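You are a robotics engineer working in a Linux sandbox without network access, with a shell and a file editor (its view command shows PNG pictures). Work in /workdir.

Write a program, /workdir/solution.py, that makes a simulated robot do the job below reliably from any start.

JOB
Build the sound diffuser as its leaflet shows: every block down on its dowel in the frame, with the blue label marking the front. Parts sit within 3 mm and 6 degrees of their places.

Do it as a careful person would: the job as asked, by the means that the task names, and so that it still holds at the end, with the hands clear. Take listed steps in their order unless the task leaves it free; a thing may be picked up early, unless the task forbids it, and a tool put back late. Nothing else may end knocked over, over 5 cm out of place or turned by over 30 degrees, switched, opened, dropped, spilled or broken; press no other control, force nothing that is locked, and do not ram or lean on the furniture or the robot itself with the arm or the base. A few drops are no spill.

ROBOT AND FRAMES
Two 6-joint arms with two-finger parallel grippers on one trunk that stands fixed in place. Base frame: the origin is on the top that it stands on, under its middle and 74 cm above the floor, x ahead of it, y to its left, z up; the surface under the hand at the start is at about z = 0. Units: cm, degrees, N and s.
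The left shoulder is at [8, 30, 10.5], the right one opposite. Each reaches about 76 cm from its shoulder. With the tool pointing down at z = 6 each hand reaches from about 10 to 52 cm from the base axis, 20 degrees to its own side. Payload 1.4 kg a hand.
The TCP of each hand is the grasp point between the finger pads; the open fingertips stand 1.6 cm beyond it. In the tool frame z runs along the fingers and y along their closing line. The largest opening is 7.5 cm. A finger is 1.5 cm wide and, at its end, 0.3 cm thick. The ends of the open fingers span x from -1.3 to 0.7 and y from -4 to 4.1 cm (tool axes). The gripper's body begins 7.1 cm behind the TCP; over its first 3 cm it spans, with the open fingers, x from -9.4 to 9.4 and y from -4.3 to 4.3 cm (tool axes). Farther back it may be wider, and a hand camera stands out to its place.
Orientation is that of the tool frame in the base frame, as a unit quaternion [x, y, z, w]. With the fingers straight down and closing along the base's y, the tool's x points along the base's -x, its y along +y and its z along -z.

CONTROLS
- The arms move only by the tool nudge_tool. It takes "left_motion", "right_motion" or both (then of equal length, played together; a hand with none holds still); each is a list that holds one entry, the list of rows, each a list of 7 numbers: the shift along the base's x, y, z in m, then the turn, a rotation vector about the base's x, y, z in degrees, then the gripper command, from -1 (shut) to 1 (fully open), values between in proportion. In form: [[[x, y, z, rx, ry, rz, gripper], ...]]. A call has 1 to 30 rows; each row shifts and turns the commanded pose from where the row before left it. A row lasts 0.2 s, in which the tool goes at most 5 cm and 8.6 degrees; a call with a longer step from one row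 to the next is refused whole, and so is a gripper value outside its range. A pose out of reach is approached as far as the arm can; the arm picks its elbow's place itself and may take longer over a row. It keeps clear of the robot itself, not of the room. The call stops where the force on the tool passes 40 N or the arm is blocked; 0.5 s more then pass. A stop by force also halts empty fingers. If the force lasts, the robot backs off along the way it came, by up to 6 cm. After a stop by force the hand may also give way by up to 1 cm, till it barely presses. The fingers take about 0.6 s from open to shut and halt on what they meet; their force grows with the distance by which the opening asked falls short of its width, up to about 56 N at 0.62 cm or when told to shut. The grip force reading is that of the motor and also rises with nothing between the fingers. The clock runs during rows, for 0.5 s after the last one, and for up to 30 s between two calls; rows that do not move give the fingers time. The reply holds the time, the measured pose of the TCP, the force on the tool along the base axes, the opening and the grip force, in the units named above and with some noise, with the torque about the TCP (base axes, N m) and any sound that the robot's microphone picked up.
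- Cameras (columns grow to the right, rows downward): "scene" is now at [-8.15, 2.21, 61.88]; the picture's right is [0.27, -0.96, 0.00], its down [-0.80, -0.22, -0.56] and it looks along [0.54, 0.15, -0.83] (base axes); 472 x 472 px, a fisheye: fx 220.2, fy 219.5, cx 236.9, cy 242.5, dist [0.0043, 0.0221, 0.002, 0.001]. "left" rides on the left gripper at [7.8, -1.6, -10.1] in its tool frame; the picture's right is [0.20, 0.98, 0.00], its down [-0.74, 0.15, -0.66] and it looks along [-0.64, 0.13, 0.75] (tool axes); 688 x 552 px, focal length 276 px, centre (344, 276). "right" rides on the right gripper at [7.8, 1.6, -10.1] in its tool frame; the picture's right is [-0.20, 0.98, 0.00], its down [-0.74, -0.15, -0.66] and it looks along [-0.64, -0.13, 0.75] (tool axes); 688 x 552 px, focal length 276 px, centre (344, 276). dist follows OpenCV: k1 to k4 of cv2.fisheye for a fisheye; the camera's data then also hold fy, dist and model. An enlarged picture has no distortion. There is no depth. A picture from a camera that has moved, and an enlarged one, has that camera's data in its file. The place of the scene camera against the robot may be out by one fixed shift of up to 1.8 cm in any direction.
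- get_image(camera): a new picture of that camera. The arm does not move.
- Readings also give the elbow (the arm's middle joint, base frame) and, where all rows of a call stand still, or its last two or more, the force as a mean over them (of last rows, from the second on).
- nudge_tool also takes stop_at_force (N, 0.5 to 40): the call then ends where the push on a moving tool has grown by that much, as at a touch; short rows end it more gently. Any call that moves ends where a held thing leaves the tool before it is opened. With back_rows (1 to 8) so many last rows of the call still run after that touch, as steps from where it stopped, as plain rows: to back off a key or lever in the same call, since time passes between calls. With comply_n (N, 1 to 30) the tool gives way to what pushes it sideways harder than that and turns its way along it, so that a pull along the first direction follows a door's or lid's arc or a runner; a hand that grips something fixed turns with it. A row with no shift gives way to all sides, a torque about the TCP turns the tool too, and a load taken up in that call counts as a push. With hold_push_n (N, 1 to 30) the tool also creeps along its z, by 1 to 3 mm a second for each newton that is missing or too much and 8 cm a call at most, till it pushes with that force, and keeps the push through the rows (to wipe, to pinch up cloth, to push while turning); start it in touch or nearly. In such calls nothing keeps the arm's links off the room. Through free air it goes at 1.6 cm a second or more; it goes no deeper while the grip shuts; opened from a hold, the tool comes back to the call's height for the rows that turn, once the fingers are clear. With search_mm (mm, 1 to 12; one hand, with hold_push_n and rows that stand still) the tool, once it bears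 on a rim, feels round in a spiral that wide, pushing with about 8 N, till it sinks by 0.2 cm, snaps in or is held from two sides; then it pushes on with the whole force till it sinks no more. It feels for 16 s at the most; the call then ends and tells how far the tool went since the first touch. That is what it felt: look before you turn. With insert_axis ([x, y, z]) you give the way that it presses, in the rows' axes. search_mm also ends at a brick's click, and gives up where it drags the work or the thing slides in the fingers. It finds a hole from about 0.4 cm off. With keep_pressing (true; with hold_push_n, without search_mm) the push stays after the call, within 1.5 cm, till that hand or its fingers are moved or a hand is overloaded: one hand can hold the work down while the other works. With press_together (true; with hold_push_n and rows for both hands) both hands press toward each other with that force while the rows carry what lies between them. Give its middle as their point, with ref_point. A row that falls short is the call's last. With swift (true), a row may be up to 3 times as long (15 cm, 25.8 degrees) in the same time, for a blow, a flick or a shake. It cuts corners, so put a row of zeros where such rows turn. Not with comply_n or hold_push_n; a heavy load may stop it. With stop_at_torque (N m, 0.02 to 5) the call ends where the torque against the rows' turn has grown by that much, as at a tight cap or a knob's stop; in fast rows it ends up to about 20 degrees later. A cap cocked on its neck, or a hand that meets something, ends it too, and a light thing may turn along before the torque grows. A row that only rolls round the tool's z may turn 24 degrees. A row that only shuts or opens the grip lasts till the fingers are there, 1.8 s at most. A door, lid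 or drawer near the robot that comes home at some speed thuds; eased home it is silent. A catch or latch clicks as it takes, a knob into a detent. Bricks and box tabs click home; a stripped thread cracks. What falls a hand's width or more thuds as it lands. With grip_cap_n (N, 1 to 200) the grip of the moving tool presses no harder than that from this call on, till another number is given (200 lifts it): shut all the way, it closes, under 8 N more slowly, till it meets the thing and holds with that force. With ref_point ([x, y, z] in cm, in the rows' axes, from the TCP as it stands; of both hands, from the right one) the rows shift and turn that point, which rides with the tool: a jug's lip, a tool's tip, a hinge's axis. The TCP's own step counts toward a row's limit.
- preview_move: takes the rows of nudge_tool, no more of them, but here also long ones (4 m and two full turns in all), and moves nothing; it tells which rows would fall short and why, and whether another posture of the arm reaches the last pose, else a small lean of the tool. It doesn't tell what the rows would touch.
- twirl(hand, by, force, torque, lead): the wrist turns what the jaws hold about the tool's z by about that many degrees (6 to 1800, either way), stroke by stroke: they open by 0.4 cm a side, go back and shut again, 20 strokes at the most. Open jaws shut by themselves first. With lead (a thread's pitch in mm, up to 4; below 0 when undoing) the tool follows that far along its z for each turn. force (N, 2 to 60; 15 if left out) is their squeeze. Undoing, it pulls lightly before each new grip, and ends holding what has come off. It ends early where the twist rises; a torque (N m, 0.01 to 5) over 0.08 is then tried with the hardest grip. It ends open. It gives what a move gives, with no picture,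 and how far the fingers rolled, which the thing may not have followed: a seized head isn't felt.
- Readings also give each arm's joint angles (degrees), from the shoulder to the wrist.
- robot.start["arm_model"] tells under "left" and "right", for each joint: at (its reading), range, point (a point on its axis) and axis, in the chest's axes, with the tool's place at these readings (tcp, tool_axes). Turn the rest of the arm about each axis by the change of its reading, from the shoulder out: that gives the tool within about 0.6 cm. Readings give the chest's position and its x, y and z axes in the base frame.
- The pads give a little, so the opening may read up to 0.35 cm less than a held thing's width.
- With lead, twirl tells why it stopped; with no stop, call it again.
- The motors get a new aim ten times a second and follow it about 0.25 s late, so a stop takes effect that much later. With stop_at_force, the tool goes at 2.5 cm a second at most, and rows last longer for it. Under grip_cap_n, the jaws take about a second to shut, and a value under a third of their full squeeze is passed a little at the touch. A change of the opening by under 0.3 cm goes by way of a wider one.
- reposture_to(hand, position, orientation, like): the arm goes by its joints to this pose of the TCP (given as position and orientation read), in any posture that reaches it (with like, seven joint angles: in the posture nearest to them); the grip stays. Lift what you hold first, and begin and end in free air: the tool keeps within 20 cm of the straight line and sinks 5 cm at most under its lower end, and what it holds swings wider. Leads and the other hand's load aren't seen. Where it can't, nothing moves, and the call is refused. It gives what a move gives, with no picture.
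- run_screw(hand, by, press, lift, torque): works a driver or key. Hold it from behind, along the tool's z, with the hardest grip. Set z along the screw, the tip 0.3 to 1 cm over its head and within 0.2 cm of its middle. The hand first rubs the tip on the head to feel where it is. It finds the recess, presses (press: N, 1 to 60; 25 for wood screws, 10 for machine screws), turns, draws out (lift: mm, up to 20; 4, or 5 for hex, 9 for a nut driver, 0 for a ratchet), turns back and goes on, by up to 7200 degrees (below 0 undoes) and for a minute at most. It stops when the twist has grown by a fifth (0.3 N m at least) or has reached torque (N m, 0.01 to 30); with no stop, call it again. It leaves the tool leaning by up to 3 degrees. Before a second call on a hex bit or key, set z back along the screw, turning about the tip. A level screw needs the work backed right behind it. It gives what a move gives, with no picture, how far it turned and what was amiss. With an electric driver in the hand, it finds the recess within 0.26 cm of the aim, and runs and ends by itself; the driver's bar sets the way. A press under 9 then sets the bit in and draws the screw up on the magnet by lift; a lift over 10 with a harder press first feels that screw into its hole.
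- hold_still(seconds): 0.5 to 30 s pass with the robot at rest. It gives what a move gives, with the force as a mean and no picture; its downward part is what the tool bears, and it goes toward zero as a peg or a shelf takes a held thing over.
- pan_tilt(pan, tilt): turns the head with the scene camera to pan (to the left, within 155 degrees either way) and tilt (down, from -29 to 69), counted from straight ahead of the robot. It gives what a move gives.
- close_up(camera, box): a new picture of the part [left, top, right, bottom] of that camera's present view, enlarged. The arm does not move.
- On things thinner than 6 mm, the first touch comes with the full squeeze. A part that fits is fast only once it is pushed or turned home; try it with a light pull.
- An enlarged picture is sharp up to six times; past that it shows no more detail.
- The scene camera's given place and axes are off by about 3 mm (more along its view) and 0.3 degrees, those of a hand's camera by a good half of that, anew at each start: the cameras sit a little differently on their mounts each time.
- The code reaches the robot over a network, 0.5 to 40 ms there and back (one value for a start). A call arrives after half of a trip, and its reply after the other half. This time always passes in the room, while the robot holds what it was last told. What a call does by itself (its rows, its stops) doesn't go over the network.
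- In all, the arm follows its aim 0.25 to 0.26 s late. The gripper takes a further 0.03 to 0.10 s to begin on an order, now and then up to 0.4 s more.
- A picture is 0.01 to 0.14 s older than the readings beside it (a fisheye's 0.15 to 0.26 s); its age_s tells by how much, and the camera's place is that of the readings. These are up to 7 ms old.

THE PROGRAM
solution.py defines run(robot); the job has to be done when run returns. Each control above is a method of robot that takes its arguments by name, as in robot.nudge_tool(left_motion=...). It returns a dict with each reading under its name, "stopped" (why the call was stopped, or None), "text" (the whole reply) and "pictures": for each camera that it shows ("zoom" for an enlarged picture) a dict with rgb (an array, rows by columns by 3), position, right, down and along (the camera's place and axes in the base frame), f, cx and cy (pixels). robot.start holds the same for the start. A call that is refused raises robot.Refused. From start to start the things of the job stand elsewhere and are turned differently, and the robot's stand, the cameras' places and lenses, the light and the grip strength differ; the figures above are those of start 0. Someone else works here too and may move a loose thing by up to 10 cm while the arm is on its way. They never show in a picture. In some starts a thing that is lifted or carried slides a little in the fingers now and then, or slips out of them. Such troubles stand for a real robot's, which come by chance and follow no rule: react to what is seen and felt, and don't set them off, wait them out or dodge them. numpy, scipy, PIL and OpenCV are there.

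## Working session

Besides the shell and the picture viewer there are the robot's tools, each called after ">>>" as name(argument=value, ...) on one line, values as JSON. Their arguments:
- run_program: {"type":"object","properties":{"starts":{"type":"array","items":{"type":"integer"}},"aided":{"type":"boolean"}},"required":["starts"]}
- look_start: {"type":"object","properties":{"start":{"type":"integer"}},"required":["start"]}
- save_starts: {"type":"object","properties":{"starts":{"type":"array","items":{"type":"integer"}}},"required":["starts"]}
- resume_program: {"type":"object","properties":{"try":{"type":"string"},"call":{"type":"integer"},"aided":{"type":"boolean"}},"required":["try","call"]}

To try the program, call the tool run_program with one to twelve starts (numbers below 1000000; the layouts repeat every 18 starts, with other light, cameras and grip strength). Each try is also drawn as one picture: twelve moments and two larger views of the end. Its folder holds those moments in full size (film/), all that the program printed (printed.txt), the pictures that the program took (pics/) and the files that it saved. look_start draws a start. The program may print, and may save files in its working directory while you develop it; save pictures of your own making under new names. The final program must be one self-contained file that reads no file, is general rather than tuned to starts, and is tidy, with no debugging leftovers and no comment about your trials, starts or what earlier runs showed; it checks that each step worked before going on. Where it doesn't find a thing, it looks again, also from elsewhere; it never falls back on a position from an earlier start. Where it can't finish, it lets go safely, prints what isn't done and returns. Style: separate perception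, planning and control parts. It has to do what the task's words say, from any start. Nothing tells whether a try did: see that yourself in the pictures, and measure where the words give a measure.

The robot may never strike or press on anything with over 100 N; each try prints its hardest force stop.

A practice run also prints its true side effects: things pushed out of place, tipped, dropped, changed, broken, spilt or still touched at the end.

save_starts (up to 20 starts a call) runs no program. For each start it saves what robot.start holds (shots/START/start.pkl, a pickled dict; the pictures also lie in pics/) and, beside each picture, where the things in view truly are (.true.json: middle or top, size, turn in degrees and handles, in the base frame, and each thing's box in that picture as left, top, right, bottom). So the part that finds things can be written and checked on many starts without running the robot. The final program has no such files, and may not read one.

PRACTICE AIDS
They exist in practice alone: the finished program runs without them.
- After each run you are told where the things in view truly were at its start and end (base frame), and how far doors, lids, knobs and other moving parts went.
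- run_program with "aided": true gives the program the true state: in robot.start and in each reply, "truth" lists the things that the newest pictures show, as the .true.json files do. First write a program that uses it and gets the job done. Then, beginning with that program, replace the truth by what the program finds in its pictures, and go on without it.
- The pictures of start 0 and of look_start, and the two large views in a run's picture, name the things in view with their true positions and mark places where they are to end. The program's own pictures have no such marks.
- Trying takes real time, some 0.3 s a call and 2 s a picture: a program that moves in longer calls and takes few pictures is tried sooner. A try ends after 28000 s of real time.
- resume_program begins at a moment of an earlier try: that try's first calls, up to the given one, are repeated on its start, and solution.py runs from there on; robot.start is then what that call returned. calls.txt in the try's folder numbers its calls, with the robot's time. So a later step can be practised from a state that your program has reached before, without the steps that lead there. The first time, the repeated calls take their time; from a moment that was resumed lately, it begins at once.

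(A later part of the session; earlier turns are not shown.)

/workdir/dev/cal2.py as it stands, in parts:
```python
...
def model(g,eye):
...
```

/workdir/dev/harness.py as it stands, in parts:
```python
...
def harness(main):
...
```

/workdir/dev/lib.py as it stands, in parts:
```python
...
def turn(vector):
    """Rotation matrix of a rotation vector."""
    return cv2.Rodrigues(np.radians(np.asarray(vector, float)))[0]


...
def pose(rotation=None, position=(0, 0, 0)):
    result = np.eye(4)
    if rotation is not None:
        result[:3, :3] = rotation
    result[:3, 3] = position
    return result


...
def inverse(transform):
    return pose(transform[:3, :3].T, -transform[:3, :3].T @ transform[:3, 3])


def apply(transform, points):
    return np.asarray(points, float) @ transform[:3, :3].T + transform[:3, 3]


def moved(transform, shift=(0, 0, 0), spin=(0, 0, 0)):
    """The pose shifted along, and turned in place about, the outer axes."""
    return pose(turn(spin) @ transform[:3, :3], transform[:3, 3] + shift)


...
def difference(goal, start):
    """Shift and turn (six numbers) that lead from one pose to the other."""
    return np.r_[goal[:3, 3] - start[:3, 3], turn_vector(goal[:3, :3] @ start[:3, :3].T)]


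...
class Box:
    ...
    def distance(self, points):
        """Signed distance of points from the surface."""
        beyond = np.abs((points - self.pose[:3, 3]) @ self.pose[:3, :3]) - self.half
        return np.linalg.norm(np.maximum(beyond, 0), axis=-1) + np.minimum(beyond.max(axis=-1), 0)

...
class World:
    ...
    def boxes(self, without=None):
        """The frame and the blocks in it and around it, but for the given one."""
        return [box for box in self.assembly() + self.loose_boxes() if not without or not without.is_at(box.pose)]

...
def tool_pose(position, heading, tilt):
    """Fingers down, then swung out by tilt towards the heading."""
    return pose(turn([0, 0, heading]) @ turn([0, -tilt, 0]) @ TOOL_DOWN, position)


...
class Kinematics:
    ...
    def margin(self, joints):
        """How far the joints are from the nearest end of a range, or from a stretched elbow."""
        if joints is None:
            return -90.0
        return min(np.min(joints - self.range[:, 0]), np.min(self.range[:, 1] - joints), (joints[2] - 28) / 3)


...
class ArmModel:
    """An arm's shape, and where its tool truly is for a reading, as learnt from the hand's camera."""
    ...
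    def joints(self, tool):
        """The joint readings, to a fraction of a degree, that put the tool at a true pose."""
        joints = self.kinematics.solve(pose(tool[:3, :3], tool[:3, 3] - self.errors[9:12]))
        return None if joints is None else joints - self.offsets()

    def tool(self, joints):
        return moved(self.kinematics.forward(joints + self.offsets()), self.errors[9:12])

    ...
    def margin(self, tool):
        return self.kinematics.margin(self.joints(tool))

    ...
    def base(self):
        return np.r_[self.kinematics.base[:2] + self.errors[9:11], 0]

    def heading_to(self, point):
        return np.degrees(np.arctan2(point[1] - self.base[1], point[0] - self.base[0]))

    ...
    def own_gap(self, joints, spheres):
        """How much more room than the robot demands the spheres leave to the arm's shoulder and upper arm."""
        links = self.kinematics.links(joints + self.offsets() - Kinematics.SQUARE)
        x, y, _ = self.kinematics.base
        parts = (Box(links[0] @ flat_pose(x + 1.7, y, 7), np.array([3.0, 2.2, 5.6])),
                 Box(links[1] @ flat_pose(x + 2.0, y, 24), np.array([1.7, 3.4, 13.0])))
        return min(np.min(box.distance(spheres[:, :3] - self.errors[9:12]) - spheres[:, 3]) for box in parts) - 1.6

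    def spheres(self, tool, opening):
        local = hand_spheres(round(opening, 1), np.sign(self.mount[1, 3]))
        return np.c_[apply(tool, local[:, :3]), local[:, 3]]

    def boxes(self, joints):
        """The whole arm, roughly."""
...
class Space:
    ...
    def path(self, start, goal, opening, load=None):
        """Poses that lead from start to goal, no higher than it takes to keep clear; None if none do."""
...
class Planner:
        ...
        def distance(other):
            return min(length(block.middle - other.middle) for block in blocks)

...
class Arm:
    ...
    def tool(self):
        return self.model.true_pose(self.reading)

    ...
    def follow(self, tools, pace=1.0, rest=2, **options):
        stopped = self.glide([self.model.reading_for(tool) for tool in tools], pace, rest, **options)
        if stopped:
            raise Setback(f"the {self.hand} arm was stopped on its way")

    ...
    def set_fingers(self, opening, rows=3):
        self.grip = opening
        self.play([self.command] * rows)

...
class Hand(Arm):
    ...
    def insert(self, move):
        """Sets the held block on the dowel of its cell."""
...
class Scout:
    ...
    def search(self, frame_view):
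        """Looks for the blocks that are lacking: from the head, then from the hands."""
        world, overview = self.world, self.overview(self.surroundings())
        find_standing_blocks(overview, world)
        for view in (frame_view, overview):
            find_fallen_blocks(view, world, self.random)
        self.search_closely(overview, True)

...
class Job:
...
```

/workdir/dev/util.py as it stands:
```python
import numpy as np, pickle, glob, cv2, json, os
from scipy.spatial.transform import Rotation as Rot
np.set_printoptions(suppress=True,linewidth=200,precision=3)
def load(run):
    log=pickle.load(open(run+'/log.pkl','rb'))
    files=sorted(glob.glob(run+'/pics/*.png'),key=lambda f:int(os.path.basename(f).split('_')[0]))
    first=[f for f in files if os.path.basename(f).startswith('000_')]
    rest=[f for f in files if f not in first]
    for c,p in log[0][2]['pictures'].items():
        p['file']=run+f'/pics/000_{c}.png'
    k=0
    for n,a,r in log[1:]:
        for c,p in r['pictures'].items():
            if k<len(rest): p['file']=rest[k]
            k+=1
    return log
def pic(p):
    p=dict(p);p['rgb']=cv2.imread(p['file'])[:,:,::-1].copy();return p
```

```bash
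cd /workdir; cat src/h_*.py; cat dev/exp2.py; cat /tmp/t7.py; cat build.sh; cat dev/harness.py dev/main.py
```

```text
# ======================================================================================
# The job
# ======================================================================================

class Stuck(Exception):
    """The job can't be finished."""


class Scout:
    """Keeps the world up to date, with the head's camera and, where that falls short, with those of the hands."""
    MAX_CLOSE_VIEWS = 10

    def __init__(self, head, hands, planner):
        self.head, self.hands, self.planner, self.world = head, hands, planner, planner.world
        self.random = np.random.default_rng(0)
        self.unfound = 0        # blocks that the last search did not find

    def overview(self, points=None, tile=0.62):
        """A view from the head, with the arms masked out."""
        view = self.head.look(points, tile)
        for hand in self.hands.values():
            for box in hand.model.boxes(hand.joints) + ([hand.held.box] if hand.load else []):
                view.paint(view.usable, box.corners(), 0)
        return view

    def surroundings(self, radius=45.0):
        angles = np.radians(np.arange(0, 360, 20))
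        ring = self.world.frame[:3, 3] + radius * np.c_[0.6 * np.cos(angles), np.sin(angles), 0 * angles]
        return np.vstack([ring, ring + [0, 0, max(HEIGHTS)]])

    def close_views(self, points, weights):
        """Views from the hands, one after the other, that between them show as many of the points as they can."""
        for arm, tool in itertools.islice(self.planner.viewpoints(points, weights, self.random), self.MAX_CLOSE_VIEWS):
            hand = self.hands[arm]
            for other in self.hands.values():
                if other is not hand:
                    other.park()
            hand.grip = OPENINGS[0]
            if hand.way_to(tool):
                hand.travel(tool)
                yield hand.look()

    def face_frame(self):
        """Turns the head to the frame, and returns its view."""
        pans = [0, 35, -35, 70, -70, 0]
        while pans:
            pan = pans.pop(0)
            self.head.face(pan)
            view = self.overview()
            frame = find_frame(view, self.world)
            if frame is not None:
                towards = frame[:3, 3] - view.eye
                bearing = np.degrees(np.arctan2(towards[1], towards[0]))
                if abs(bearing - pan) < 8 or not pans:
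                    self.world.frame = self.head.level(view, frame)
                    return view
                pans[0] = bearing
        raise Stuck("the frame is not to be found")

    def study_leaflet(self):
        world, reading = self.world, {}
        outline = world.leaflet.scale * OUTER * SQUARE_CORNERS
        overview = self.overview(apply(world.leaflet.panel, np.c_[1.3 * outline, np.zeros(4)]))
        close_views = self.close_views(apply(world.leaflet.panel, np.c_[outline, np.ones(4)]), np.full(4, 20.0))
        for view in itertools.chain([overview], close_views):
            reading.update(read_leaflet(view, world.leaflet, world.loose_boxes()))
            world.pattern = pattern_from(reading)
            if world.pattern:
                return
        raise Stuck("the leaflet can't be read")

    def survey(self):
        """Finds the frame, the leaflet and the blocks that are in plain view."""
        world, view = self.world, self.face_frame()
        world.leaflet = find_leaflet(view) or find_leaflet(self.overview(self.surroundings(60) + [0, 0, 8], 0.5))
        if not world.leaflet:
            raise Stuck("the leaflet is not to be found")
        world.room = Room(view, world.bases)
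        world.room.account_for(world.assembly() + [world.leaflet.box])
        find_standing_blocks(view, world)
        dev('blocks', len(world.loose), world.frame[:2, 3], yaw_of(world.frame), np.sort([b.q for b in world.loose])[:3])  # DEV
        return view

    def look_at_frame(self):
        """Follows the frame, and notes which blocks sit in it."""
        world = self.world
        for attempt in range(3):
            view = self.overview(Box(world.frame @ flat_pose(0, 0, 5), np.r_[OUTER + 1, 5]).corners())
            before = world.frame
            if not track_frame(view, world):
                track_frame(self.overview(self.surroundings()), world)
            elif alike(before, world.frame, 1.5, 8) or attempt:
                break
        else:
            raise Stuck("the frame is not to be found")
        track_cells(view, world)
        return view

    def review(self):
        """Checks all that is known against new pictures, and searches for what is no longer where it was."""
        world, frame_view = self.world, self.look_at_frame()
        if world.loose:
            track_blocks(self.overview(np.vstack([box.corners() for box in world.loose_boxes()]), 1.0), world)
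        if len(world.lacking()) > self.unfound:
            self.search(frame_view)

    def start_afresh(self):
        self.world.loose = []
        self.search(self.look_at_frame())

    def search(self, frame_view):
        """Looks for the blocks that are lacking: from the head, then from the hands."""
        world, overview = self.world, self.overview(self.surroundings())
        find_standing_blocks(overview, world)
        for view in (frame_view, overview):
            find_fallen_blocks(view, world, self.random)
        self.search_closely(overview, True)

    def search_closely(self, overview, fallen):
        world = self.world
        for view in self.close_views(*hiding_places(overview, world)) if world.lacking() else ():
            find_standing_blocks(view, world)
            if fallen:
                find_fallen_blocks(view, world, self.random)
            dev('hand search', world.lacking())  # DEV
            if not world.lacking():
                break
        self.unfound = len(world.lacking())


class Job:
    MAX_STEPS, MAX_SETBACKS_IN_A_ROW = 75, 12

    def __init__(self, robot):
        arms = [ArmModel(robot.start, hand) for hand in ("left", "right")]
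        self.world = World(np.array([arm.base for arm in arms]))
        self.planner = Planner(self.world, arms)
        self.hands = {arm: Hand(robot, arm, self.planner) for arm in arms}
        self.scout = Scout(Head(robot), self.hands, self.planner)

    def attempt(self, action, *arguments):
        """Returns what the action returns; after a setback None, with the hands withdrawn."""
        try:
            return action(*arguments)
        except Setback as setback:
            print(f"Looking again: {setback}.")
            dev('SETBACK', setback)  # DEV
            for hand in self.hands.values():
                hand.withdraw()
            return None

    def park(self):
        for hand in self.hands.values():
            hand.park()

    def free_hands(self):
        for arm, hand in self.hands.items():
            if hand.load:
                move = self.planner.put_away(arm, hand.held, hand.tool, hand.source)
                if move is None:
                    raise Stuck("there is no place to put a block down")
                self.carry_out(move)

    def prepare(self):
        for hand in self.hands.values():
            hand.follow([hand.model.tool(joints) for joints in np.linspace(hand.joints, hand.model.parked, 30)], rest=0)
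        view = self.scout.survey()
        for hand in self.hands.values():
            self.attempt(hand.calibrate)
            self.attempt(hand.park)
        self.scout.study_leaflet()
        self.attempt(self.scout.search_closely, view, False)

    def carry_out(self, step):
        hand, tool = self.hands[step.arm], step.start if isinstance(step, Push) else step.block.pose @ step.grasp
        dev('STEP', type(step).__name__, hand.hand, NAMES[step.block.kind], step.block.middle, round(lean_of(step.block.pose)), getattr(step, 'cell', 0), 'cost', round(step.cost, 1), 'tilt', round(180 - lean_of(tool)), 'z', tool[2, 3].round(1))  # DEV
        try:
            if isinstance(step, Push):
                hand.push(step)
                return
            if not hand.load:
                hand.take(step)
            tool = step.target @ step.grasp
            if step.cell:
                hand.insert(step)
            else:
                hand.put_down(step.target)
        except Setback:
            self.planner.setbacks.append((step.arm, tool))
            raise

    def advance(self):
        """Looks at the table and takes one step. Returns whether it saw the diffuser complete."""
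        self.free_hands()
        self.park()
        self.scout.review()
        self.park()
        kind = next((kind for kind in KINDS if self.world.open_cells(kind)), None)
        if kind is None:
            return True
        step = self.planner.next_step(kind)
        if step is None:
            self.scout.start_afresh()
            self.park()
            step = self.planner.next_step(kind)
        if step is None:
            raise Stuck(f"no further {NAMES[kind]} block can be found and gripped")
        self.carry_out(step)
        return False

    def build(self):
        self.prepare()
        setbacks = 0
        for _ in range(self.MAX_STEPS):
            done = self.attempt(self.advance)
            if done:
                return
            setbacks = setbacks + 1 if done is None else 0
            if setbacks > self.MAX_SETBACKS_IN_A_ROW:
                break
        raise Stuck("too many steps went wrong")

    def give_up(self, reason):
        """Lets go of what the hands hold, on whatever is below them, and tells what isn't done."""
        for hand in self.hands.values():
            if hand.load:
                self.attempt(hand.sink, hand.tool[2, 3])
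                hand.release(RELEASE_OPENING)
        if self.world.room:
            self.attempt(self.park)
        print(f"Not done: {reason}; {len(CELLS) - len(self.world.seated)} of the blocks are not in the frame.")


def run(robot):
    job = Job(robot)
    try:
        job.build()
    except (Stuck, Setback, robot.Refused) as reason:
        job.give_up(reason)
    else:
        print("The diffuser is complete.")
AIM=[0.5,0.5,0.3,1,1,3]
class Job:
    def __init__(self,robot):
        self.robot=robot;self.head=Head(robot);self.arms={h:Arm(robot,h) for h in('left','right')};self.world=World()
        self.planner=Planner(self.world,[a.model for a in self.arms.values()])
    def survey(self):
        w=self.world
        for a in self.arms.values():a.follow([a.model.tool(q) for q in np.linspace(a.joints,PARKED,30)],rest=0)
        self.head.face(15);v=self.head.look();w.frame=self.head.level(v,find_frame(v,w))
        w.leaflet=find_leaflet(v);w.pattern=pattern_from(read_leaflet(v,w.leaflet,[]));w.room=Room(v,[])
        find_blocks(v,w,lambda c:(w.room.distances(c)[0]>2)&(w.leaflet.box.distance(c)>1)&(c[:,0]>4)&(np.linalg.norm(c-w.frame[:3,3],axis=1)<55))
        w.room=Room(v,w.assembly()+w.loose_boxes());dev('blocks',len(w.loose),w.frame[:3,3],yaw_of(w.frame))
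    def travel(self,a,goal,block=None,load=None,rest=2):
        a.follow(self.planner.space(a.model,block).path(a.tool,goal,max(a.opening,a.grip),load)+[goal],rest=rest)
    def park(self,a):self.travel(a,a.model.tool(PARKED),rest=0)
    def calibrate(self,a):
        w=self.world;a.grip=6
        for i,T in enumerate(self.planner.viewpoints(a.model)):
            self.travel(a,T);v=a.look()
            f=fit_pose(v,frame_shape(w.seated),w.frame,[1,1,.6,2.5,2.5,2.5] if i==0 else [.5,.5,.4,1.5,1.5,1.5],w.loose_boxes(),pivot=pose(position=v.eye))
            cam=w.frame@inverse(f.pose)@v.pose;dev('cal',a.hand,round(f.support,2),difference(cam,v.pose))
            if f.support>.55:a.model.learn(a.reading,cam)
        dev('errors',a.model.errors);self.park(a)
    def pick(self,a,m):
        w=self.world;a.grip=m.opening;b=m.block
        self.travel(a,raised(b.pose@m.grasp,APPROACH))
        others=w.assembly()+w.loose_boxes(b)
        seen,q=judge_block(a.look(),b.kind,b.pose,AIM,others);dev('aim',round(q,2),difference(seen.pose,b.pose))
        a.follow([raised(seen.pose@m.grasp,2.2),seen.pose@m.grasp],pace=.35);a.settle_at(seen.pose@m.grasp)
        s2,q=judge_block(a.look(seen.pose[:3,3]),b.kind,seen.pose,[.2,.2,.2,1,1,1],others);dev('at',round(q,2),difference(s2.pose,seen.pose),difference(s2.pose@m.grasp,a.tool))
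        a.settle_at(s2.pose@m.grasp);a.set_fingers(0);dev('closed',a.opening)
        a.shift([0,0,APPROACH],pace=.5,rest=0)
    def measure(self,a,m,zoom=True,search=False):
        w=self.world;b=m.block;h=HEIGHTS[b.kind]
        v=a.look(apply(a.tool@self.held,[0,0,-h/4]) if zoom else None)
        blk=a.tool@self.held
        f=fit_pose(v,block_shape(b.kind),blk,[.3,.15,.3,1,4,1],[Box(self.seen@x.pose,x.half) for x in frame_boxes()+list(w.seated.values())],pivot=a.tool@flat_pose(*PAD),search=search)
        blk=f.pose;dh=difference(inverse(a.tool)@blk,self.held);self.held=inverse(a.tool)@blk
        g=fit_pose(v,frame_shape(w.seated),self.seen,[.3,.3,.2,.6,.6,1] if search else [.15,.15,.1,.4,.4,.4],w.loose_boxes(b)+[block_box(b.kind,blk)],pivot=pose(position=m.target[:3,3]))
        dg=difference(g.pose,self.seen);self.seen=g.pose
        goal=self.seen@inverse(w.frame)@m.target@flat_pose(0,0,-h/2);foot=blk@flat_pose(0,0,-h/2)
        e=difference(goal,foot);self.foot=foot[:3,3]
        dev('  e',e,'sup',round(f.support,2),round(g.support,2),g.count,'dh',dh,'dg',dg,'F',a.force,'cmd',difference(a.command,a.reading)[:3])
        return e
    def place(self,a,m):
        w=self.world;b=m.block;self.held=inverse(m.grasp);self.seen=w.frame
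        top=surrounding_top(w,m.cell)-FLOOR
        self.travel(a,raised(m.target@m.grasp,top+HOVER),b,block_box(b.kind,self.held))
        e=self.measure(a,m,False,True)
        self.insert(a,m,e,top)
        a.set_fingers(RELEASE_OPENING);e=self.measure(a,m)
        a.shift([0,0,4],pace=.5,rest=0)
        w.loose.remove(b);w.seated[m.cell]=block_box(b.kind,seat(m.cell,b.kind))
    def insert(self,a,m,e,top):
        for i in range(8):
            k=1 if i==0 else .7
            a.shift(k*(e[:3]+[0,0,top+.25]),k*e[3:],about=self.foot);e=self.measure(a,m)
            if length(e[:2])<.05 and length(e[3:])<1:break
        dev(' down')
        for i in range(12):
            d=min(.6 if i==0 else 1.,-e[2]+.2);z=e[2]
            a.shift([.5*e[0],.5*e[1],-d],.3*e[3:],about=self.foot,pace=.1);e=self.measure(a,m)
            if e[2]>-.1 or difference(a.command,a.reading)[2]<-1:break
def main(robot):
    j=Job(robot);j.survey();a=j.arms['left'];M=a.model
    j.travel(a,tool_pose([30,30,13],0,10))
    rng=np.random.default_rng(1);out=[]
    while len(out)<160:
        r=rng.uniform(7,14);h=rng.uniform(-50,50)
        T=tool_pose([6+r*np.cos(np.radians(h)),30+r*np.sin(np.radians(h)),rng.uniform(2.5,12)],h+rng.uniform(-130,130),rng.uniform(-30,20))
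        if M.margin(T)<2:continue
        q=M.joints(T);hs=M.spheres(T,6);sh,el,*_=M.skeleton(q)
        g=[np.min(b.distance(hs[:,:3])-hs[:,3]) for b in (box_along(sh,el,3.2),M.pedestal())]
        if not -3<min(g)<2.5:continue
        P=[a.command]+[M.tool(x) for x in np.linspace(a.joints,q,8)[1:]]
        rows=[np.r_[difference(b,c)/[100,100,100,1,1,1],.6].tolist() for c,b in zip(P,P[1:])]
        out.append((T,q,g,robot.preview_move(left_motion=[rows])['text']))
    pickle.dump(out,open('prev.pkl','wb'))
    j.calibrate(a)
    m=cheapest([x for b in j.world.loose if b.kind==BLACK for x in j.planner.direct_moves(b,{M:j.planner.fittings(M,BLACK),j.arms['right'].model:{}})])
    j.pick(a,m);a.shift([0,0,-2]);c=a.command
    r=robot.nudge_tool(left_motion=[[[0,0,-.002,0,0,0,-1]]*20],stop_at_force=8);a.note(r);dev(r['text'],difference(a.reading,c))
    r=robot.nudge_tool(left_motion=[[[0,0,.005,0,0,0,-1]]*6+[[0,0,-.002,0,0,0,-1]]*5+[[0,0,0,0,0,0,-1]]*2]);a.note(r);dev(difference(a.reading,c))
    a.command=a.reading;back=a.tool
    j.travel(a,tool_pose([35,22,24],-30,60),m.block)
    for q in ([-15,0,95,-10,30,0],[-15,0,95,-60,40,0],[-15,0,95,-80,90,0]):
        a.follow([M.tool(x) for x in np.linspace(a.joints,q,30)]);robot.get_image(camera='scene');j.head.look(Box(a.tool,np.ones(3)*6).corners(),tile=2)
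run=harness(main)
import sys,glob,re;sys.path.insert(0,'dev')
from t_see import *
for run in ('runs/018_start143','runs/017_start107'):
  P,_,log=state_of(run,250);a=P.arms[1];cmd=a.read(log[0][2]);hand='right';out=[]
  for i,(n,k,r) in enumerate(log):
    if n=='nudge_tool' and 'right_motion' in k:
        txt=next((v for kk,v in r.items() if 'out of reach' in kk),None);bad=[int(x) for x in re.findall(r'\d+',txt.split('(')[0])] if txt else []
        G=[]
        for m,row in enumerate(k['right_motion'][0]):
            cmd=moved(cmd,100*np.array(row[:3]),row[3:6]);tool=a.true_pose(cmd);j=a.joints(tool)
            if j is None:continue
            op=(row[6]+1)*3.75;sp=a.spheres(tool,op);g=a.own_gap(j,sp)
            if m+1 in bad:
                gs=[a.own_gap(j,s[None]) for s in sp];kk=np.argmin(gs)
                print(i,m+1,'of',len(k['right_motion'][0]),j.round(),'op',round(op,1),'gap',round(g,2),'before',np.round(G[-3:],2),apply(inverse(tool),sp[kk,:3]),turn([0,0,-j[0]])@(sp[kk,:3]-a.base),txt[-30:],'end',difference(a.read(r),cmd)[:3]);break
            G.append(g)
        if G and min(G)<.6:out.append((i,round(float(min(G)),2)))
        if txt or r['stopped']:cmd=a.read(r)
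        elif np.abs(np.array(r['right_joint angles'])[Kinematics.JOINTS]-a.parked).max()<5 and not alike(cmd,a.read(r),1.5,4):cmd=a.read(r)
  print(out)
#!/bin/bash
# build.sh [extra dev file]: src/*.py (+ dev/harness.py + extra) -> solution.py ; lib copy in dev/lib.py ; "final" strips DEV lines
cd /workdir; cat src/[a-z]_*.py > dev/lib.py; echo "def dev(*a): pass  # DEV" >> dev/lib.py
if [ "$1" == final ]; then grep -v '# DEV$' dev/lib.py > solution.py; elif [ "$1" != lib ]; then cat dev/lib.py dev/harness.py $1 > solution.py; fi

import pickle, time, traceback
np.set_printoptions(suppress=True,precision=2,linewidth=200)
class Log:
    def __init__(s,robot):
        s.r=robot;s.start=robot.start;s.Refused=robot.Refused;s.log=[('start',{},s.strip(robot.start))]
    def strip(s,r):
        d=dict(r);d['pictures']={c:{k:v for k,v in p.items() if k!='rgb'} for c,p in r.get('pictures',{}).items()};d['fits']=[];return d
    def __getattr__(s,n):
        def f(**k):
            r=getattr(s.r,n)(**k); s.log.append((n,k,s.strip(r)))
            odd={a:b for a,b in r.items() if not(a.startswith(('left_','right_','chest','head')) or 'allow' in a or 'so far' in a or a in('t','text','pictures','truth','taken','zoom')) and b is not None}
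            if odd and n!='close_up':dev('ODD',odd)
            return r
        return f
    def save(s): pickle.dump(s.log,open('log.pkl','wb'))
LOG=None;DEVF=None
def dev(*a):
    print(len(LOG.log)-1,*a,file=DEVF,flush=True)
_fit_pose=fit_pose
def fit_pose(view,shape,guess,spread,blockers=(),pivot=None,search=True):
    f=_fit_pose(view,shape,guess,spread,blockers,pivot,search)
    if LOG:LOG.log[-1][2]['fits'].append(dict(cam=view.pose,boxes=[(b.pose,b.half) for b in shape.boxes],guess=guess,pose=f.pose,support=f.support,count=f.count,spread=spread,pivot=pivot,gain=view.gain,blockers=[(b.pose,b.half) for b in blockers] if view.size[0]==688 else []))
    return f
_next=Planner.next_step
def _ns(s,kind):
    w=s.world
    if LOG:LOG.log[-1][2]['state']=dict(kind=kind,frame=w.frame,pattern=w.pattern,seated=list(w.seated),loose=[(b.kind,b.pose,b.ends_known) for b in w.loose],errors=[a.errors for a in s.arms],room=dict(to_edge=w.room.to_edge,to_clutter=w.room.to_clutter),leaflet=(w.leaflet.panel,w.leaflet.scale,w.leaflet.box.pose,w.leaflet.box.half))
    return _next(s,kind)
Planner.next_step=_ns
def harness(main):
    def run(robot):
        global LOG,DEVF
        LOG=Log(robot);DEVF=open('dev.txt','w');t0=time.time()
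        try:main(LOG)
        except Exception:dev(traceback.format_exc());print('CRASH',traceback.format_exc()[-300:])
        finally:LOG.save();dev('real time',round(time.time()-t0),'cpu',round(time.process_time()))
    return run
run=harness(run)
```

```bash
cd /workdir; python3 - <<'E'
import pickle,collections
d=pickle.load(open('runs/012_start20/prev.pkl','rb'))
for T,q,g,t in d[:12]:print(q.round(),t[:400].replace('\n',' | '))
E
grep -E "STEP|SETBACK|ODD" runs/018_start143/dev.txt | cut -c1-260 | head -70; echo; grep -E "STEP|SETBACK|ODD" runs/018_start125/dev.txt | cut -c1-200 | head -16
```

```text
[-93. -37. 153.  69.  77.  68.] left hand would fall short: row 6, 7 (row 6: the arm would meet the robot's body; short by 2.2 cm and 24.0 degrees; no clear posture reaches the last pose from here)
[-40.   2. 129.  78.  87.   5.] every row is in reach
[-33. -18. 139.  69.  79.  44.] every row is in reach
[ 73. -21. 141.  73. 101. -40.] left hand would fall short: row 7 (row 7: the arm would meet the robot's body; short by 1.2 cm and 13.0 degrees; no clear posture reaches the last pose from here; it does with the tool turned by [12.0, 26.0, 9.0] degrees about the base axes)
[ -9. -34. 144.  71.  72. -94.] left hand would fall short: row 7 (row 7: the arm would meet the robot's body; short by 1.4 cm and 9.0 degrees; no clear posture reaches the last pose from here; it does with the tool turned by [-1.0, 14.0, -5.0] degrees about the base axes)
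[ 20. -34. 137.  76.  91.  53.] left hand would fall short: row 7 (row 7: the arm would meet the robot's body; short by 1.3 cm and 3.0 degrees; no clear posture reaches the last pose from here)
[ 51.   6. 120.  80.  93.  -5.] every row is in reach
[-32. -38. 139.  73.  80. -58.] left hand would fall short: row 7 (row 7: the arm would meet the robot's body; short by 0.7 cm and 1.0 degrees; no clear posture reaches the last pose from here; it does with the tool turned by [-13.0, 7.0, -3.0] degrees about the base axes)
[  5. -39. 135.  83.  79. -85.] left hand would fall short: row 7 (row 7: the arm would meet the robot's body; short by 0.8 cm and 7.0 degrees; no clear posture reaches the last pose from here)
[-64. -13. 142.  66.  76.  41.] every row is in reach
[ 45. -44. 139.  78.  99.  52.] left hand would fall short: row 7 (row 7: the arm would meet the robot's body; short by 2.2 cm and 1.0 degrees; no clear posture reaches the last pose from here)
[ 35. -44. 139.  83. 108.  86.] left hand would fall short: row 6, 7 (row 6: the arm would meet the robot's body; short by 0.9 cm and 3.0 degrees; no clear posture reaches the last pose from here)
36 STEP Move left cream [37.01 32.33  1.39] 0 (3, 1) cost 2.2 tilt 10 z 2.6
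71 STEP Move right cream [ 26.6  -28.73   1.39] 0 (1, 3) cost 2.5 tilt 0 z 2.6
108 STEP Move right cream [ 31.26 -21.42   1.39] 0 (4, 2) cost 2.8 tilt 20 z 2.6
150 STEP Move left cream [39.67 24.87  1.4 ] 0 (2, 2) cost 3.3 tilt 15 z 2.9
197 STEP Move right black [ 20.19 -26.34   4.39] 0 None cost 1.5 tilt 8 z 8.1
220 STEP Move right black [ 14.06 -11.97   4.38] 0 None cost 1.0 tilt 8 z 8.1
244 STEP Push right cream [ 12.91 -28.35   1.4 ] 0 0 cost 8.3 tilt 36 z 2.3
266 STEP Push right cream [ 13.03 -32.26   1.38] 0 0 cost 9.1 tilt 37 z 2.3
280 STEP Move right cream [ 12.16 -37.19   1.38] 0 None cost 6.6 tilt 16 z 2.9
282 ODD {'right hand out of reach, approached as far as the arm can': "row 1 (row 1: the arm would meet the robot's body; short by 0.5 cm and 1.0 degrees)"}
282 SETBACK the right arm was stopped on its way
289 STEP Move right cream [ 12.16 -37.19   1.38] 0 None cost 9.6 tilt 16 z 2.9
291 ODD {'right hand out of reach, approached as far as the arm can': "row 1 (row 1: the arm would meet the robot's body; short by 0.5 cm and 1.0 degrees)"}
291 SETBACK the right arm was stopped on its way
298 STEP Move right cream [ 12.16 -37.19   1.38] 0 None cost 12.6 tilt 16 z 2.9
300 ODD {'right hand out of reach, approached as far as the arm can': "row 1 (row 1: the arm would meet the robot's body; short by 0.7 cm and 1.0 degrees)"}
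300 SETBACK the right arm was stopped on its way
307 STEP Push right cream [ 12.16 -37.19   1.38] 0 0 cost 6.9 tilt 21 z 2.4
309 ODD {'right hand out of reach, approached as far as the arm can': "row 2 (row 2: the arm would meet the robot's body; short by 0.5 cm and 1.0 degrees)"}
309 SETBACK the right arm was stopped on its way
316 STEP Push right cream [ 12.16 -37.19   1.38] 0 0 cost 7.3 tilt 35 z 2.3
318 ODD {'right hand out of reach, approached as far as the arm can': "row 6 (row 6: the arm would meet the robot's body; short by 1.0 cm and 4.0 degrees)"}
318 SETBACK the right arm was stopped on its way
325 STEP Push right cream [ 12.16 -37.19   1.38] 0 0 cost 8.4 tilt 21 z 2.4
327 ODD {'right hand out of reach, approached as far as the arm can': "row 2 (row 2: the arm would meet the robot's body; short by 0.4 cm and 1.0 degrees)"}
327 SETBACK the right arm was stopped on its way
335 STEP Push right cream [ 12.16 -37.19   1.38] 0 0 cost 8.8 tilt 35 z 2.3
337 ODD {'right hand out of reach, approached as far as the arm can': "row 6 (row 6: the arm would meet the robot's body; short by 1.2 cm and 4.0 degrees)"}
337 SETBACK the right arm was stopped on its way
344 STEP Push right cream [ 12.16 -37.19   1.38] 0 0 cost 9.4 tilt 37 z 2.3
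347 SETBACK the block is not where it was
362 STEP Push right cream [ 11.11 -36.51   1.4 ] 0 0 cost 7.9 tilt 45 z 2.1
364 ODD {'right hand out of reach, approached as far as the arm can': "row 2 (row 2: the arm would meet the robot's body; short by 1.1 cm and 4.0 degrees)"}
364 SETBACK the right arm was stopped on its way
366 ODD {'right hand out of reach, approached as far as the arm can': "row 1 (row 1: the arm would meet the robot's body; short by 0.9 cm and 3.0 degrees)"}
371 STEP Push right cream [ 11.11 -36.51   1.4 ] 0 0 cost 8.1 tilt 33 z 2.4
385 STEP Move right cream [  8.61 -40.84   1.4 ] 0 None cost 5.5 tilt 8 z 2.9
388 SETBACK the block is not where it was
403 STEP Push right cream [  8.11 -39.05   1.41] 0 0 cost 7.0 tilt 39 z 2.2
405 ODD {'right hand out of reach, approached as far as the arm can': "row 5 (row 5: the arm would meet the robot's body; short by 0.5 cm and 2.0 degrees)"}
405 SETBACK the right arm was stopped on its way
407 ODD {'right hand out of reach, approached as far as the arm can': "row 1 (row 1: the arm would meet the robot's body; short by 0.6 cm and 3.0 degrees)"}
412 STEP Push right cream [  8.11 -39.05   1.41] 0 0 cost 7.0 tilt 42 z 2.2
417 ODD {'stopped': "stopped in row 8 (right hand): the arm was blocked (hand on the robot's body); the commanded pose is now the measured one", 'stopped in row 8 (right hand)': "the arm was blocked (hand on the robot's body); the commanded pose is now the mea
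417 SETBACK the right arm was stopped on its way
425 STEP Push right cream [  8.11 -39.05   1.41] 0 0 cost 7.2 tilt 35 z 2.3
431 ODD {'right hand out of reach, approached as far as the arm can': "row 9 (row 9: the arm would meet the robot's body; short by 0.3 cm and 0.0 degrees)"}
431 SETBACK the right arm was stopped on its way
435 ODD {'right hand out of reach, approached as far as the arm can': "row 1 (row 1: the arm would meet the robot's body; short by 0.5 cm and 2.0 degrees)"}
435 SETBACK the right arm was stopped on its way
443 STEP Move right cream [  4.28 -42.26   1.41] 0 None cost 3.4 tilt 16 z 2.9
446 SETBACK the block is not where it was
461 STEP Push right cream [  7.84 -38.65   1.41] 0 0 cost 8.0 tilt 37 z 2.3
463 ODD {'right hand out of reach, approached as far as the arm can': "row 9 (row 9: the arm would meet the robot's body; short by 0.8 cm and 3.0 degrees)"}
463 SETBACK the right arm was stopped on its way
470 STEP Push right cream [  7.84 -38.65   1.41] 0 0 cost 9.5 tilt 36 z 2.3
478 ODD {'right hand out of reach, approached as far as the arm can': "row 9 (row 9: the arm would meet the robot's body; short by 0.4 cm and 0.0 degrees)"}
478 SETBACK the right arm was stopped on its way
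486 STEP Move right cream [  3.15 -40.36   1.41] 0 None cost 2.7 tilt 8 z 2.1
488 ODD {'right hand out of reach, approached as far as the arm can': "row 6 (row 6: the arm would meet the robot's body; short by 0.8 cm and 1.0 degrees)"}
488 SETBACK the right arm was stopped on its way
495 STEP Move right cream [  3.15 -40.36   1.41] 0 None cost 6.8 tilt 32 z 2.8
498 SETBACK the block is not where it was
513 STEP Push right cream [  5.67 -38.9    1.39] 0 0 cost 7.5 tilt 32 z 2.4
515 ODD {'right hand out of reach, approached as far as the arm can': "row 1 (row 1: the arm would meet the robot's body; short by 0.8 cm and 3.0 degrees)"}
515 SETBACK the right arm was stopped on its way
522 STEP Push right cream [  5.67 -38.9    1.39] 0 0 cost 7.5 tilt 35 z 2.3
524 ODD {'right hand out of reach, approached as far as the arm can': "row 1 (row 1: the arm would meet the robot's body; short by 0.7 cm and 3.0 degrees)"}
524 SETBACK the right arm was stopped on its way
531 STEP Push right cream [  5.67 -38.9    1.39] 0 0 cost 7.7 tilt 36 z 2.3

35 STEP Move left cream [38.74 33.98  1.4 ] 0 (3, 1) cost 2.2 tilt 10 z 2.6
66 STEP Move right cream [ 28.2  -26.89   1.39] 0 (1, 3) cost 2.5 tilt 0 z 2.6
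96 STEP Move right cream [ 32.86 -19.65   1.39] 0 (4, 2) cost 2.8 tilt 20 z 2.6
137 STEP Move left cream [41.4  26.51  1.4 ] 0 (2, 2) cost 3.2 tilt 15 z 2.9
174 STEP Move right black [ 21.81 -24.56   4.37] 0 None cost 1.5 tilt 8 z 8.1
196 STEP Move right black [ 15.72 -10.32   4.38] 0 None cost 1.1 tilt 8 z 8.1
219 STEP Push right cream [ 14.6  -26.53   1.39] 0 0 cost 8.5 tilt 36 z 2.3
239 STEP Push right cream [ 14.66 -30.91   1.39] 0 0 cost 8.0 tilt 36 z 2.1
251 STEP Move right cream [ 17.16 -26.58   1.39] 0 None cost 9.1 tilt 24 z 2.9
254 SETBACK the block is not where it was
266 STEP Move right cream [ 17.02 -26.54   1.37] 0 None cost 2.6 tilt 16 z 2.0
289 STEP Move left cream [ 14.31 -11.82   1.4 ] 0 (0, 0) cost 4.9 tilt 5 z 3.0
323 STEP Move left orange [41.14 19.15  2.38] 0 (4, 0) cost 1.7 tilt 15 z 4.1
357 STEP Move right orange [ 25.33 -13.25   2.38] 0 (3, 3) cost 1.7 tilt 10 z 4.6
395 STEP Move right orange [ 43.93 -24.76   2.39] 0 (2, 0) cost 1.9 tilt 15 z 4.1
435 STEP Move left orange [50.94 28.37  2.39] 0 (0, 2) cost 2.3 tilt 20 z 4.1
```

>>> look_start(start=17)

```text
t: 0.0
left_position: [39.94, 29.66, 12.98]
left_orientation: [-0.004, 1.0, -0.004, 0.004]
left_wrist_force: [-0.6, -0.3, 0.2]
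left_moment: [-0.02, -0.01, 0.03]
left_opening: 7.49
left_grip_force: 0.0
left_joint angles: [0.3, 24.8, 0.0, 73.1, 81.6, 89.5, 0.7]
left_elbow: [19.09, 29.9, 34.5]
right_position: [39.91, -29.69, 13.1]
right_orientation: [0.005, 1.0, 0.004, 0.003]
right_wrist_force: [-1.1, 0.2, -1.0]
right_moment: [-0.04, 0.0, 0.0]
right_opening: 7.49
right_grip_force: 0.1
right_joint angles: [0.2, 24.8, 0.0, 72.9, 82.0, 89.5, 0.8]
right_elbow: [19.08, -29.92, 34.51]
chest position: [0.01, 0.01, 10.49]
chest axes: [[1.0, 0.0, 0.0], [0.0, 1.0, 0.0], [0.0, 0.0, 1.0]]
head pan, tilt: [3.5, 56.3]
pictures: runs/019_start17/pics/000_scene.png, runs/019_start17/pics/000_right.png, runs/019_start17/pics/000_left.png
```

View /workdir/runs/019_start17/pics/000_scene.png

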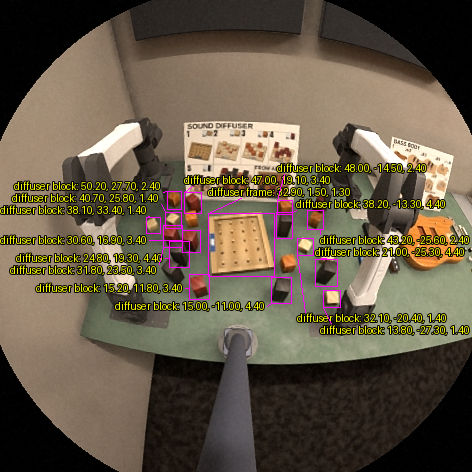

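```bash
cd /workdir; cat > dev/exp5.py <<'E'
import re
def main(robot):
    j=Job(robot);L,R=j.hands.values();rng=np.random.default_rng(int(abs(robot.start['left_wrist_force'][0])*100)+int(robot.start['pictures']['scene']['rgb'].sum()%1000));out=[]
    def goto(h,q):h.follow([h.model.tool(x) for x in np.linspace(h.joints,q,30)])
    for h in (L,R):goto(h,h.model.parked)
    def ask(h,P,op):
        P=[h.command]+P
        rows=[np.r_[difference(b,c)/[100,100,100,1,1,1],op/3.75-1].tolist() for c,b in zip(P,P[1:])]
        return robot.preview_move(**{h.hand+'_motion':[rows]})['text']
    for op in (0.,6.):
      for own in (1,0):
        h=R if own else L;M=h.model
        h.grip=op;goto(h,M.joints(tool_pose([30,M.base[1],16],0,10)));h.set_fingers(op)
        n=0
        while n<(130 if own else 60):
            r=rng.uniform(4,12);b=rng.uniform(-60,60) if own else rng.uniform(-40,120)
            o=turn([0,0,b])[:,0];p=R.model.base+r*o+[0,0,rng.uniform(1.5,3.5) if rng.random()<.5 else rng.uniform(3.5,12)]
            T=tool_pose(p,M.heading_to(p),rng.uniform(-50,15) if own else rng.uniform(30,80))@pose(turn([rng.uniform(-30,30)*(rng.random()<.6),0,0])@turn([0,0,rng.uniform(-110,110)*(rng.random()<.7)]))
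            line=[moved(T,d*o) for d in np.arange(4.2,-.1,-.2)]
            if min(M.margin(t) for t in line)<1:continue
            sp=M.spheres(T,op)
            if (sp[:,2]-sp[:,3]).min()<0:continue
            gap=lambda t:M.own_gap(M.joints(t),M.spheres(t,op)) if own else min(np.min(bx.distance(M.spheres(t,op)[:,:3])-M.spheres(t,op)[:,3]) for bx in R.model.boxes(R.joints)[:3:2])
            if gap(line[0])<(1.8 if own else 2.5) or gap(line[-1])>(.5 if own else 0):continue
            P=[M.tool(x) for x in np.linspace(h.joints,M.joints(line[0]),9)[1:-1]]+line
            out.append((own,op,line,R.joints,ask(h,P,op)));n+=1
        goto(h,M.parked)
    pickle.dump(out,open('prev.pkl','wb'))
run=harness(main)
E
./build.sh dev/exp5.py
```

```text
(no output)
```

>>> run_program(starts=[17,35], aided=true)

```text
start 17: the program ran to its end; ended at 76 s after 394 calls; force stops 0; side effects: none; picture: runs/020_start17/film.png
truly, at the start (base frame, cm): diffuser frame middle [32.9, 1.5, 1.3], turned -170.0 degrees; diffuser block middle [47.0, 19.1, 3.4], turned -134.0 degrees; diffuser block middle [38.1, 33.4, 1.4], turned -143.0 degrees; diffuser block middle [38.2, -13.3, 4.4], turned -92.0 degrees; diffuser block middle [48.0, -14.5, 2.4], turned -81.0 degrees; diffuser block middle [21.0, -25.3, 4.4], turned -106.0 degrees; diffuser block middle [43.2, -25.6, 2.4], turned 151.0 degrees; diffuser block middle [15.0, -11.0, 4.4], turned -99.0 degrees; diffuser block middle [32.1, -20.4, 1.4], turned -119.0 degrees; diffuser block middle [30.6, 16.9, 3.4], turned -102.0 degrees; diffuser block middle [40.7, 25.8, 1.4], turned 154.0 degrees; diffuser block middle [24.8, 19.3, 4.4], turned -89.0 degrees; diffuser block middle [50.2,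 27.7, 2.4], turned 63.0 degrees; diffuser block middle [15.2, 11.8, 3.4], turned -66.0 degrees; diffuser block middle [13.8, -27.3, 1.4], turned -91.0 degrees; diffuser block middle [31.8, 23.5, 3.4], turned -98.0 degrees
truly, at the end (base frame, cm): diffuser frame middle [32.9, 1.5, 1.3], turned -170.0 degrees; diffuser block middle [47.0, 19.1, 3.4], turned -134.0 degrees; diffuser block middle [38.1, 33.4, 1.4], turned -143.0 degrees; diffuser block middle [38.2, -13.3, 4.4], turned -92.0 degrees; diffuser block middle [48.0, -14.5, 2.4], turned -81.0 degrees; diffuser block middle [21.0, -25.3, 4.4], turned -106.0 degrees; diffuser block middle [43.2, -25.6, 2.4], turned 151.0 degrees; diffuser block middle [15.0, -11.0, 4.4], turned -99.0 degrees; diffuser block middle [32.1, -20.4, 1.4], turned -119.0 degrees; diffuser block middle [30.6, 16.9, 3.4], turned -102.0 degrees; diffuser block middle [40.7, 25.8, 1.4], turned 154.0 degrees; diffuser block middle [24.8, 19.3, 4.4], turned -89.0 degrees; diffuser block middle [50.2, 27.7, 2.4], turned 63.0 degrees; diffuser block middle [15.2, 11.8, 3.4], turned -66.0 degrees; diffuser block middle [13.8, -27.3, 1.4], turned -91.0 degrees; diffuser block middle [31.8, 23.5, 3.4], turned -98.0 degrees

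start 35: the program ran to its end; ended at 79 s after 394 calls; force stops 0; side effects: none; picture: runs/020_start35/film.png
truly, at the start (base frame, cm): diffuser frame middle [32.9, 1.5, 1.3], turned -170.0 degrees; diffuser block middle [47.0, 19.1, 3.4], turned -134.0 degrees; diffuser block middle [38.1, 33.4, 1.4], turned -143.0 degrees; diffuser block middle [38.2, -13.3, 4.4], turned -92.0 degrees; diffuser block middle [48.0, -14.5, 2.4], turned -81.0 degrees; diffuser block middle [21.0, -25.3, 4.4], turned -106.0 degrees; diffuser block middle [43.2, -25.6, 2.4], turned 151.0 degrees; diffuser block middle [15.0, -11.0, 4.4], turned -99.0 degrees; diffuser block middle [32.1, -20.4, 1.4], turned -119.0 degrees; diffuser block middle [30.6, 16.9, 3.4], turned -102.0 degrees; diffuser block middle [40.7, 25.8, 1.4], turned 154.0 degrees; diffuser block middle [24.8, 19.3, 4.4], turned -89.0 degrees; diffuser block middle [50.2, 27.7, 2.4], turned 63.0 degrees; diffuser block middle [15.2, 11.8, 3.4], turned -66.0 degrees; diffuser block middle [13.8, -27.3, 1.4], turned -91.0 degrees; diffuser block middle [31.8, 23.5, 3.4], turned -98.0 degrees
truly, at the end (base frame, cm): diffuser frame middle [32.9, 1.5, 1.3], turned -170.0 degrees; diffuser block middle [47.0, 19.1, 3.4], turned -134.0 degrees; diffuser block middle [38.1, 33.4, 1.4], turned -143.0 degrees; diffuser block middle [38.2, -13.3, 4.4], turned -92.0 degrees; diffuser block middle [48.0, -14.5, 2.4], turned -81.0 degrees; diffuser block middle [21.0, -25.3, 4.4], turned -106.0 degrees; diffuser block middle [43.2, -25.6, 2.4], turned 151.0 degrees; diffuser block middle [15.0, -11.0, 4.4], turned -99.0 degrees; diffuser block middle [32.1, -20.4, 1.4], turned -119.0 degrees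; diffuser block middle [30.6, 16.9, 3.4], turned -102.0 degrees; diffuser block middle [40.7, 25.8, 1.4], turned 154.0 degrees; diffuser block middle [24.8, 19.3, 4.4], turned -89.0 degrees; diffuser block middle [50.2, 27.7, 2.4], turned 63.0 degrees; diffuser block middle [15.2, 11.8, 3.4], turned -66.0 degrees; diffuser block middle [13.8, -27.3, 1.4], turned -91.0 degrees; diffuser block middle [31.8, 23.5, 3.4], turned -98.0 degrees
```

```bash
cd /workdir; cat dev/t_see.py | head -60; cat > /tmp/t8.py <<'E'
import sys,re,pickle,collections;sys.path.insert(0,'dev')
from lib import *
np.set_printoptions(suppress=True,precision=1,linewidth=200)
D=[];C=collections.Counter()
for run in ('runs/020_start17','runs/020_start35'):
    st=pickle.load(open(run+'/log.pkl','rb'))[0][2];L,R=ArmModel(st,'left'),ArmModel(st,'right')
    for own,op,line,q,t in pickle.load(open(run+'/prev.pkl','rb')):
        m=re.search(r'\(row (\d+): ([^;]*);',t);C[own,op,m and m[2]]+=1
        k=int(m[1])-8 if m else 99
        D.append((own,op,line,q,k,R if own else L,R))
if __name__=='__main__':
  print(C,R.base,R.kinematics.points)
  for own,op,line,q,k,M,R in D[::7]:
    if not own or k<1 or k>50:continue
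    T=line[k];j=M.joints(T);sp=M.spheres(T,op);gs=[M.own_gap(j,s[None]) for s in sp];kk=np.argmin(gs)
    print(op,k,j.round(),round(min(gs),2),apply(inverse(T),sp[kk,:3]),turn([0,0,-j[0]])@(sp[kk,:3]-M.base))
E
python3 /tmp/t8.py
```

```text
import sys,time;sys.path.insert(0,'dev')
from util import load,pic
from lib import *
np.set_printoptions(suppress=True,precision=2,linewidth=200)
def draw(v,w):
    im=v.rgb[:,:,::-1].copy();im[v.usable==0]//=2;im[v.usable==0]+=np.uint8([80,0,0])
    for b in w.boxes()+[w.leaflet.box]:
        for e in v.project(b.corners()[BOX_EDGES]):cv2.line(im,tuple(e[0].round().astype(int)),tuple(e[1].round().astype(int)),(0,255,0))
    for m,col in((w.room.to_clutter==0,(255,0,255)),(w.room.to_edge==.5,(0,0,255))):
        for u in v.project(np.c_[GRID[m],np.zeros(m.sum())]):cv2.circle(im,tuple(u.astype(int)),1,col)
    return im
def world_of(run,verbose=False):
    log=load(run);S=log[0][2];t0=time.time()
    k=max(i for i,e in enumerate(log[:30]) if e[0]=='pan_tilt')
    p=stitch([pic(r['pictures']['zoom']) for n,_,r in itertools.takewhile(lambda e:e[0]=='close_up',log[k+2:])][:8]);v=View(p,camera_pose(p),colour_gain(p['rgb']))
    arms=[ArmModel(S,h) for h in('left','right')];AB=sum([a.boxes(a.parked) for a in arms],[])
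    w=World(np.array([a.base for a in arms]));F=find_frame(v,w);w.frame=flat_pose(*F[:2,3],0,yaw_of(F));v.pose=w.frame@inverse(F)@v.pose
    for b in AB:v.paint(v.usable,b.corners(),0)
    w.leaflet=find_leaflet(v);w.room=Room(v,w.bases)
    find_standing_blocks(v,w)
    R=read_leaflet(v,w.leaflet,w.loose_boxes());w.pattern=pattern_from(R)
    w.room.account_for(w.boxes()+[w.leaflet.box])
    if not verbose:return w,S
    print(run,'/'.join(''.join('corb?'[R.get((i,j),4)] for i in range(5)) for j in(3,2,1,0)),R.get('label below'),w.leaflet.box.half[0].round(1),len(w.loose),np.sort([b.q for b in w.loose])[:3],round(time.time()-t0))
    return cv2.resize(draw(v,w),(720,520),interpolation=cv2.INTER_AREA)
if __name__=='__main__':
    ims=[world_of(r,True) for r in sys.argv[1:]];ims+=[0*ims[0]]*(len(ims)%2)
    cv2.imwrite('v/a.png',np.vstack([np.hstack(ims[i:i+2]) for i in range(0,len(ims),2)]))
def state_of(run,call=10**6):
    log=load(run);S=log[0][2];s=[e[2]['state'] for e in log[:call+1] if 'state' in e[2]][-1]
    arms=[ArmModel(S,h) for h in('left','right')];w=World(np.array([a.base for a in arms]),s['frame'],s['pattern'],Leaflet(*s['leaflet'][:2],Box(*s['leaflet'][2:])))
    for a,e in zip(arms,s['errors']):a.errors=e
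    w.room=Room.__new__(Room);w.room.__dict__=s['room'];w.loose=[Block(*b) for b in s['loose']]
    for c in s['seated']:w.fill(c)
    return Planner(w,arms),s['kind'],log
def view_of(log,i):
    r=log[i][2];f=r['fits'][0];return View(pic(list(r['pictures'].values())[0]),f['cam'],f['gain'])
def head_views(log):
    """(call, view, first fit) for each head view that was used for a fit"""
    tiles=[]
    for i,(n,k,r) in enumerate(log):
        if n=='close_up' and k['camera']=='scene':
            tiles.append(r['pictures']['zoom'])
            if r['fits']:
                f=r['fits'][0];t=tiles;tiles=[]
                yield i,(lambda t=t,f=f:View(stitch([pic(p) for p in t]),f['cam'],f['gain'])),f
        else:tiles=[]
Counter({(1, 0.0, None): 218, (1, 6.0, None): 198, (1, 6.0, "the arm would meet the robot's body"): 62, (0, 6.0, "the arm would meet the robot's body"): 60, (0, 0.0, "the arm would meet the robot's body"): 58, (1, 0.0, "the arm would meet the robot's body"): 42, (0, 0.0, None): 38, (0, 6.0, 'the arm would meet the other arm'): 31, (0, 6.0, None): 29, (0, 0.0, 'the arm would meet the other arm'): 24}) [  6. -30.   0.] [[  6.  -30.    6.4]
 [  8.  -30.   10.5]
 [  8.  -30.   36.9]
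 [ 32.5 -30.   42.9]
 [ 36.4 -30.   35.5]
 [ 32.5 -30.   32. ]]
0.0 17 [-60. -16. 136.  81.  86.  20.] -1.17 [ 0.7 -0.3  1.6] [5.1 2.7 6.9]
0.0 20 [-75.   3. 132.  71.  69. -23.] -0.59 [  8.5   1.7 -11. ] [ 7.4 -1.1 17. ]
0.0 16 [-55. -20. 147.  68.  95.  66.] -1.34 [ 0.7 -4.3 -6.6] [ 5.9  2.1 10.1]
0.0 17 [ 34. -18. 147.  74.  79. -94.] -1.2 [-0.7  4.3 -6.6] [ 6.  -2.  10.1]
0.0 18 [-48. -35. 151.  60.  89.  36.] -1.42 [ 0.7 -4.3 -8.5] [ 5.8 -0.4 10.8]
6.0 17 [ 35. -12. 128.  85.  86. -39.] -0.21 [0.7 3.3 1.6] [6.3 0.5 9.4]
6.0 16 [-55. -20. 144.  66.  93.  64.] -0.52 [ 1.  -5.4 -4.6] [6.3 1.9 8.5]
6.0 15 [-68. -40. 143.  65.  90.  37.] -0.59 [ 1.  -5.4 -6.6] [ 6.4 -1.1 12.5]
6.0 12 [ 67.  -3. 140.  70. 100. -72.] 0.86 [-1.5  5.4 -4.6] [ 7.6 -3.1  8.7]
6.0 18 [-46. -15. 130.  85.  95.  64.] -0.5 [ 0.7 -3.3  1.6] [6.1 1.5 8.5]
6.0 7 [ 66.  11. 125.  80.  83. -68.] 2.64 [0.7 3.3 1.5] [ 9.2 -1.2  5.2]
6.0 16 [-61. -29. 142.  73.  83.  64.] -1.31 [-0.2 -5.4 -6.4] [ 5.5  2.6 12.9]
6.0 15 [ 62. -25. 147.  62.  98. -38.] -0.83 [ 1.   5.4 -6.6] [ 6.2 -0.5  9.6]
6.0 19 [ 90. -36. 134.  86.  94. -71.] -1.15 [-1.2  3.9 -1.8] [ 5.3 -2.8 12.7]
```

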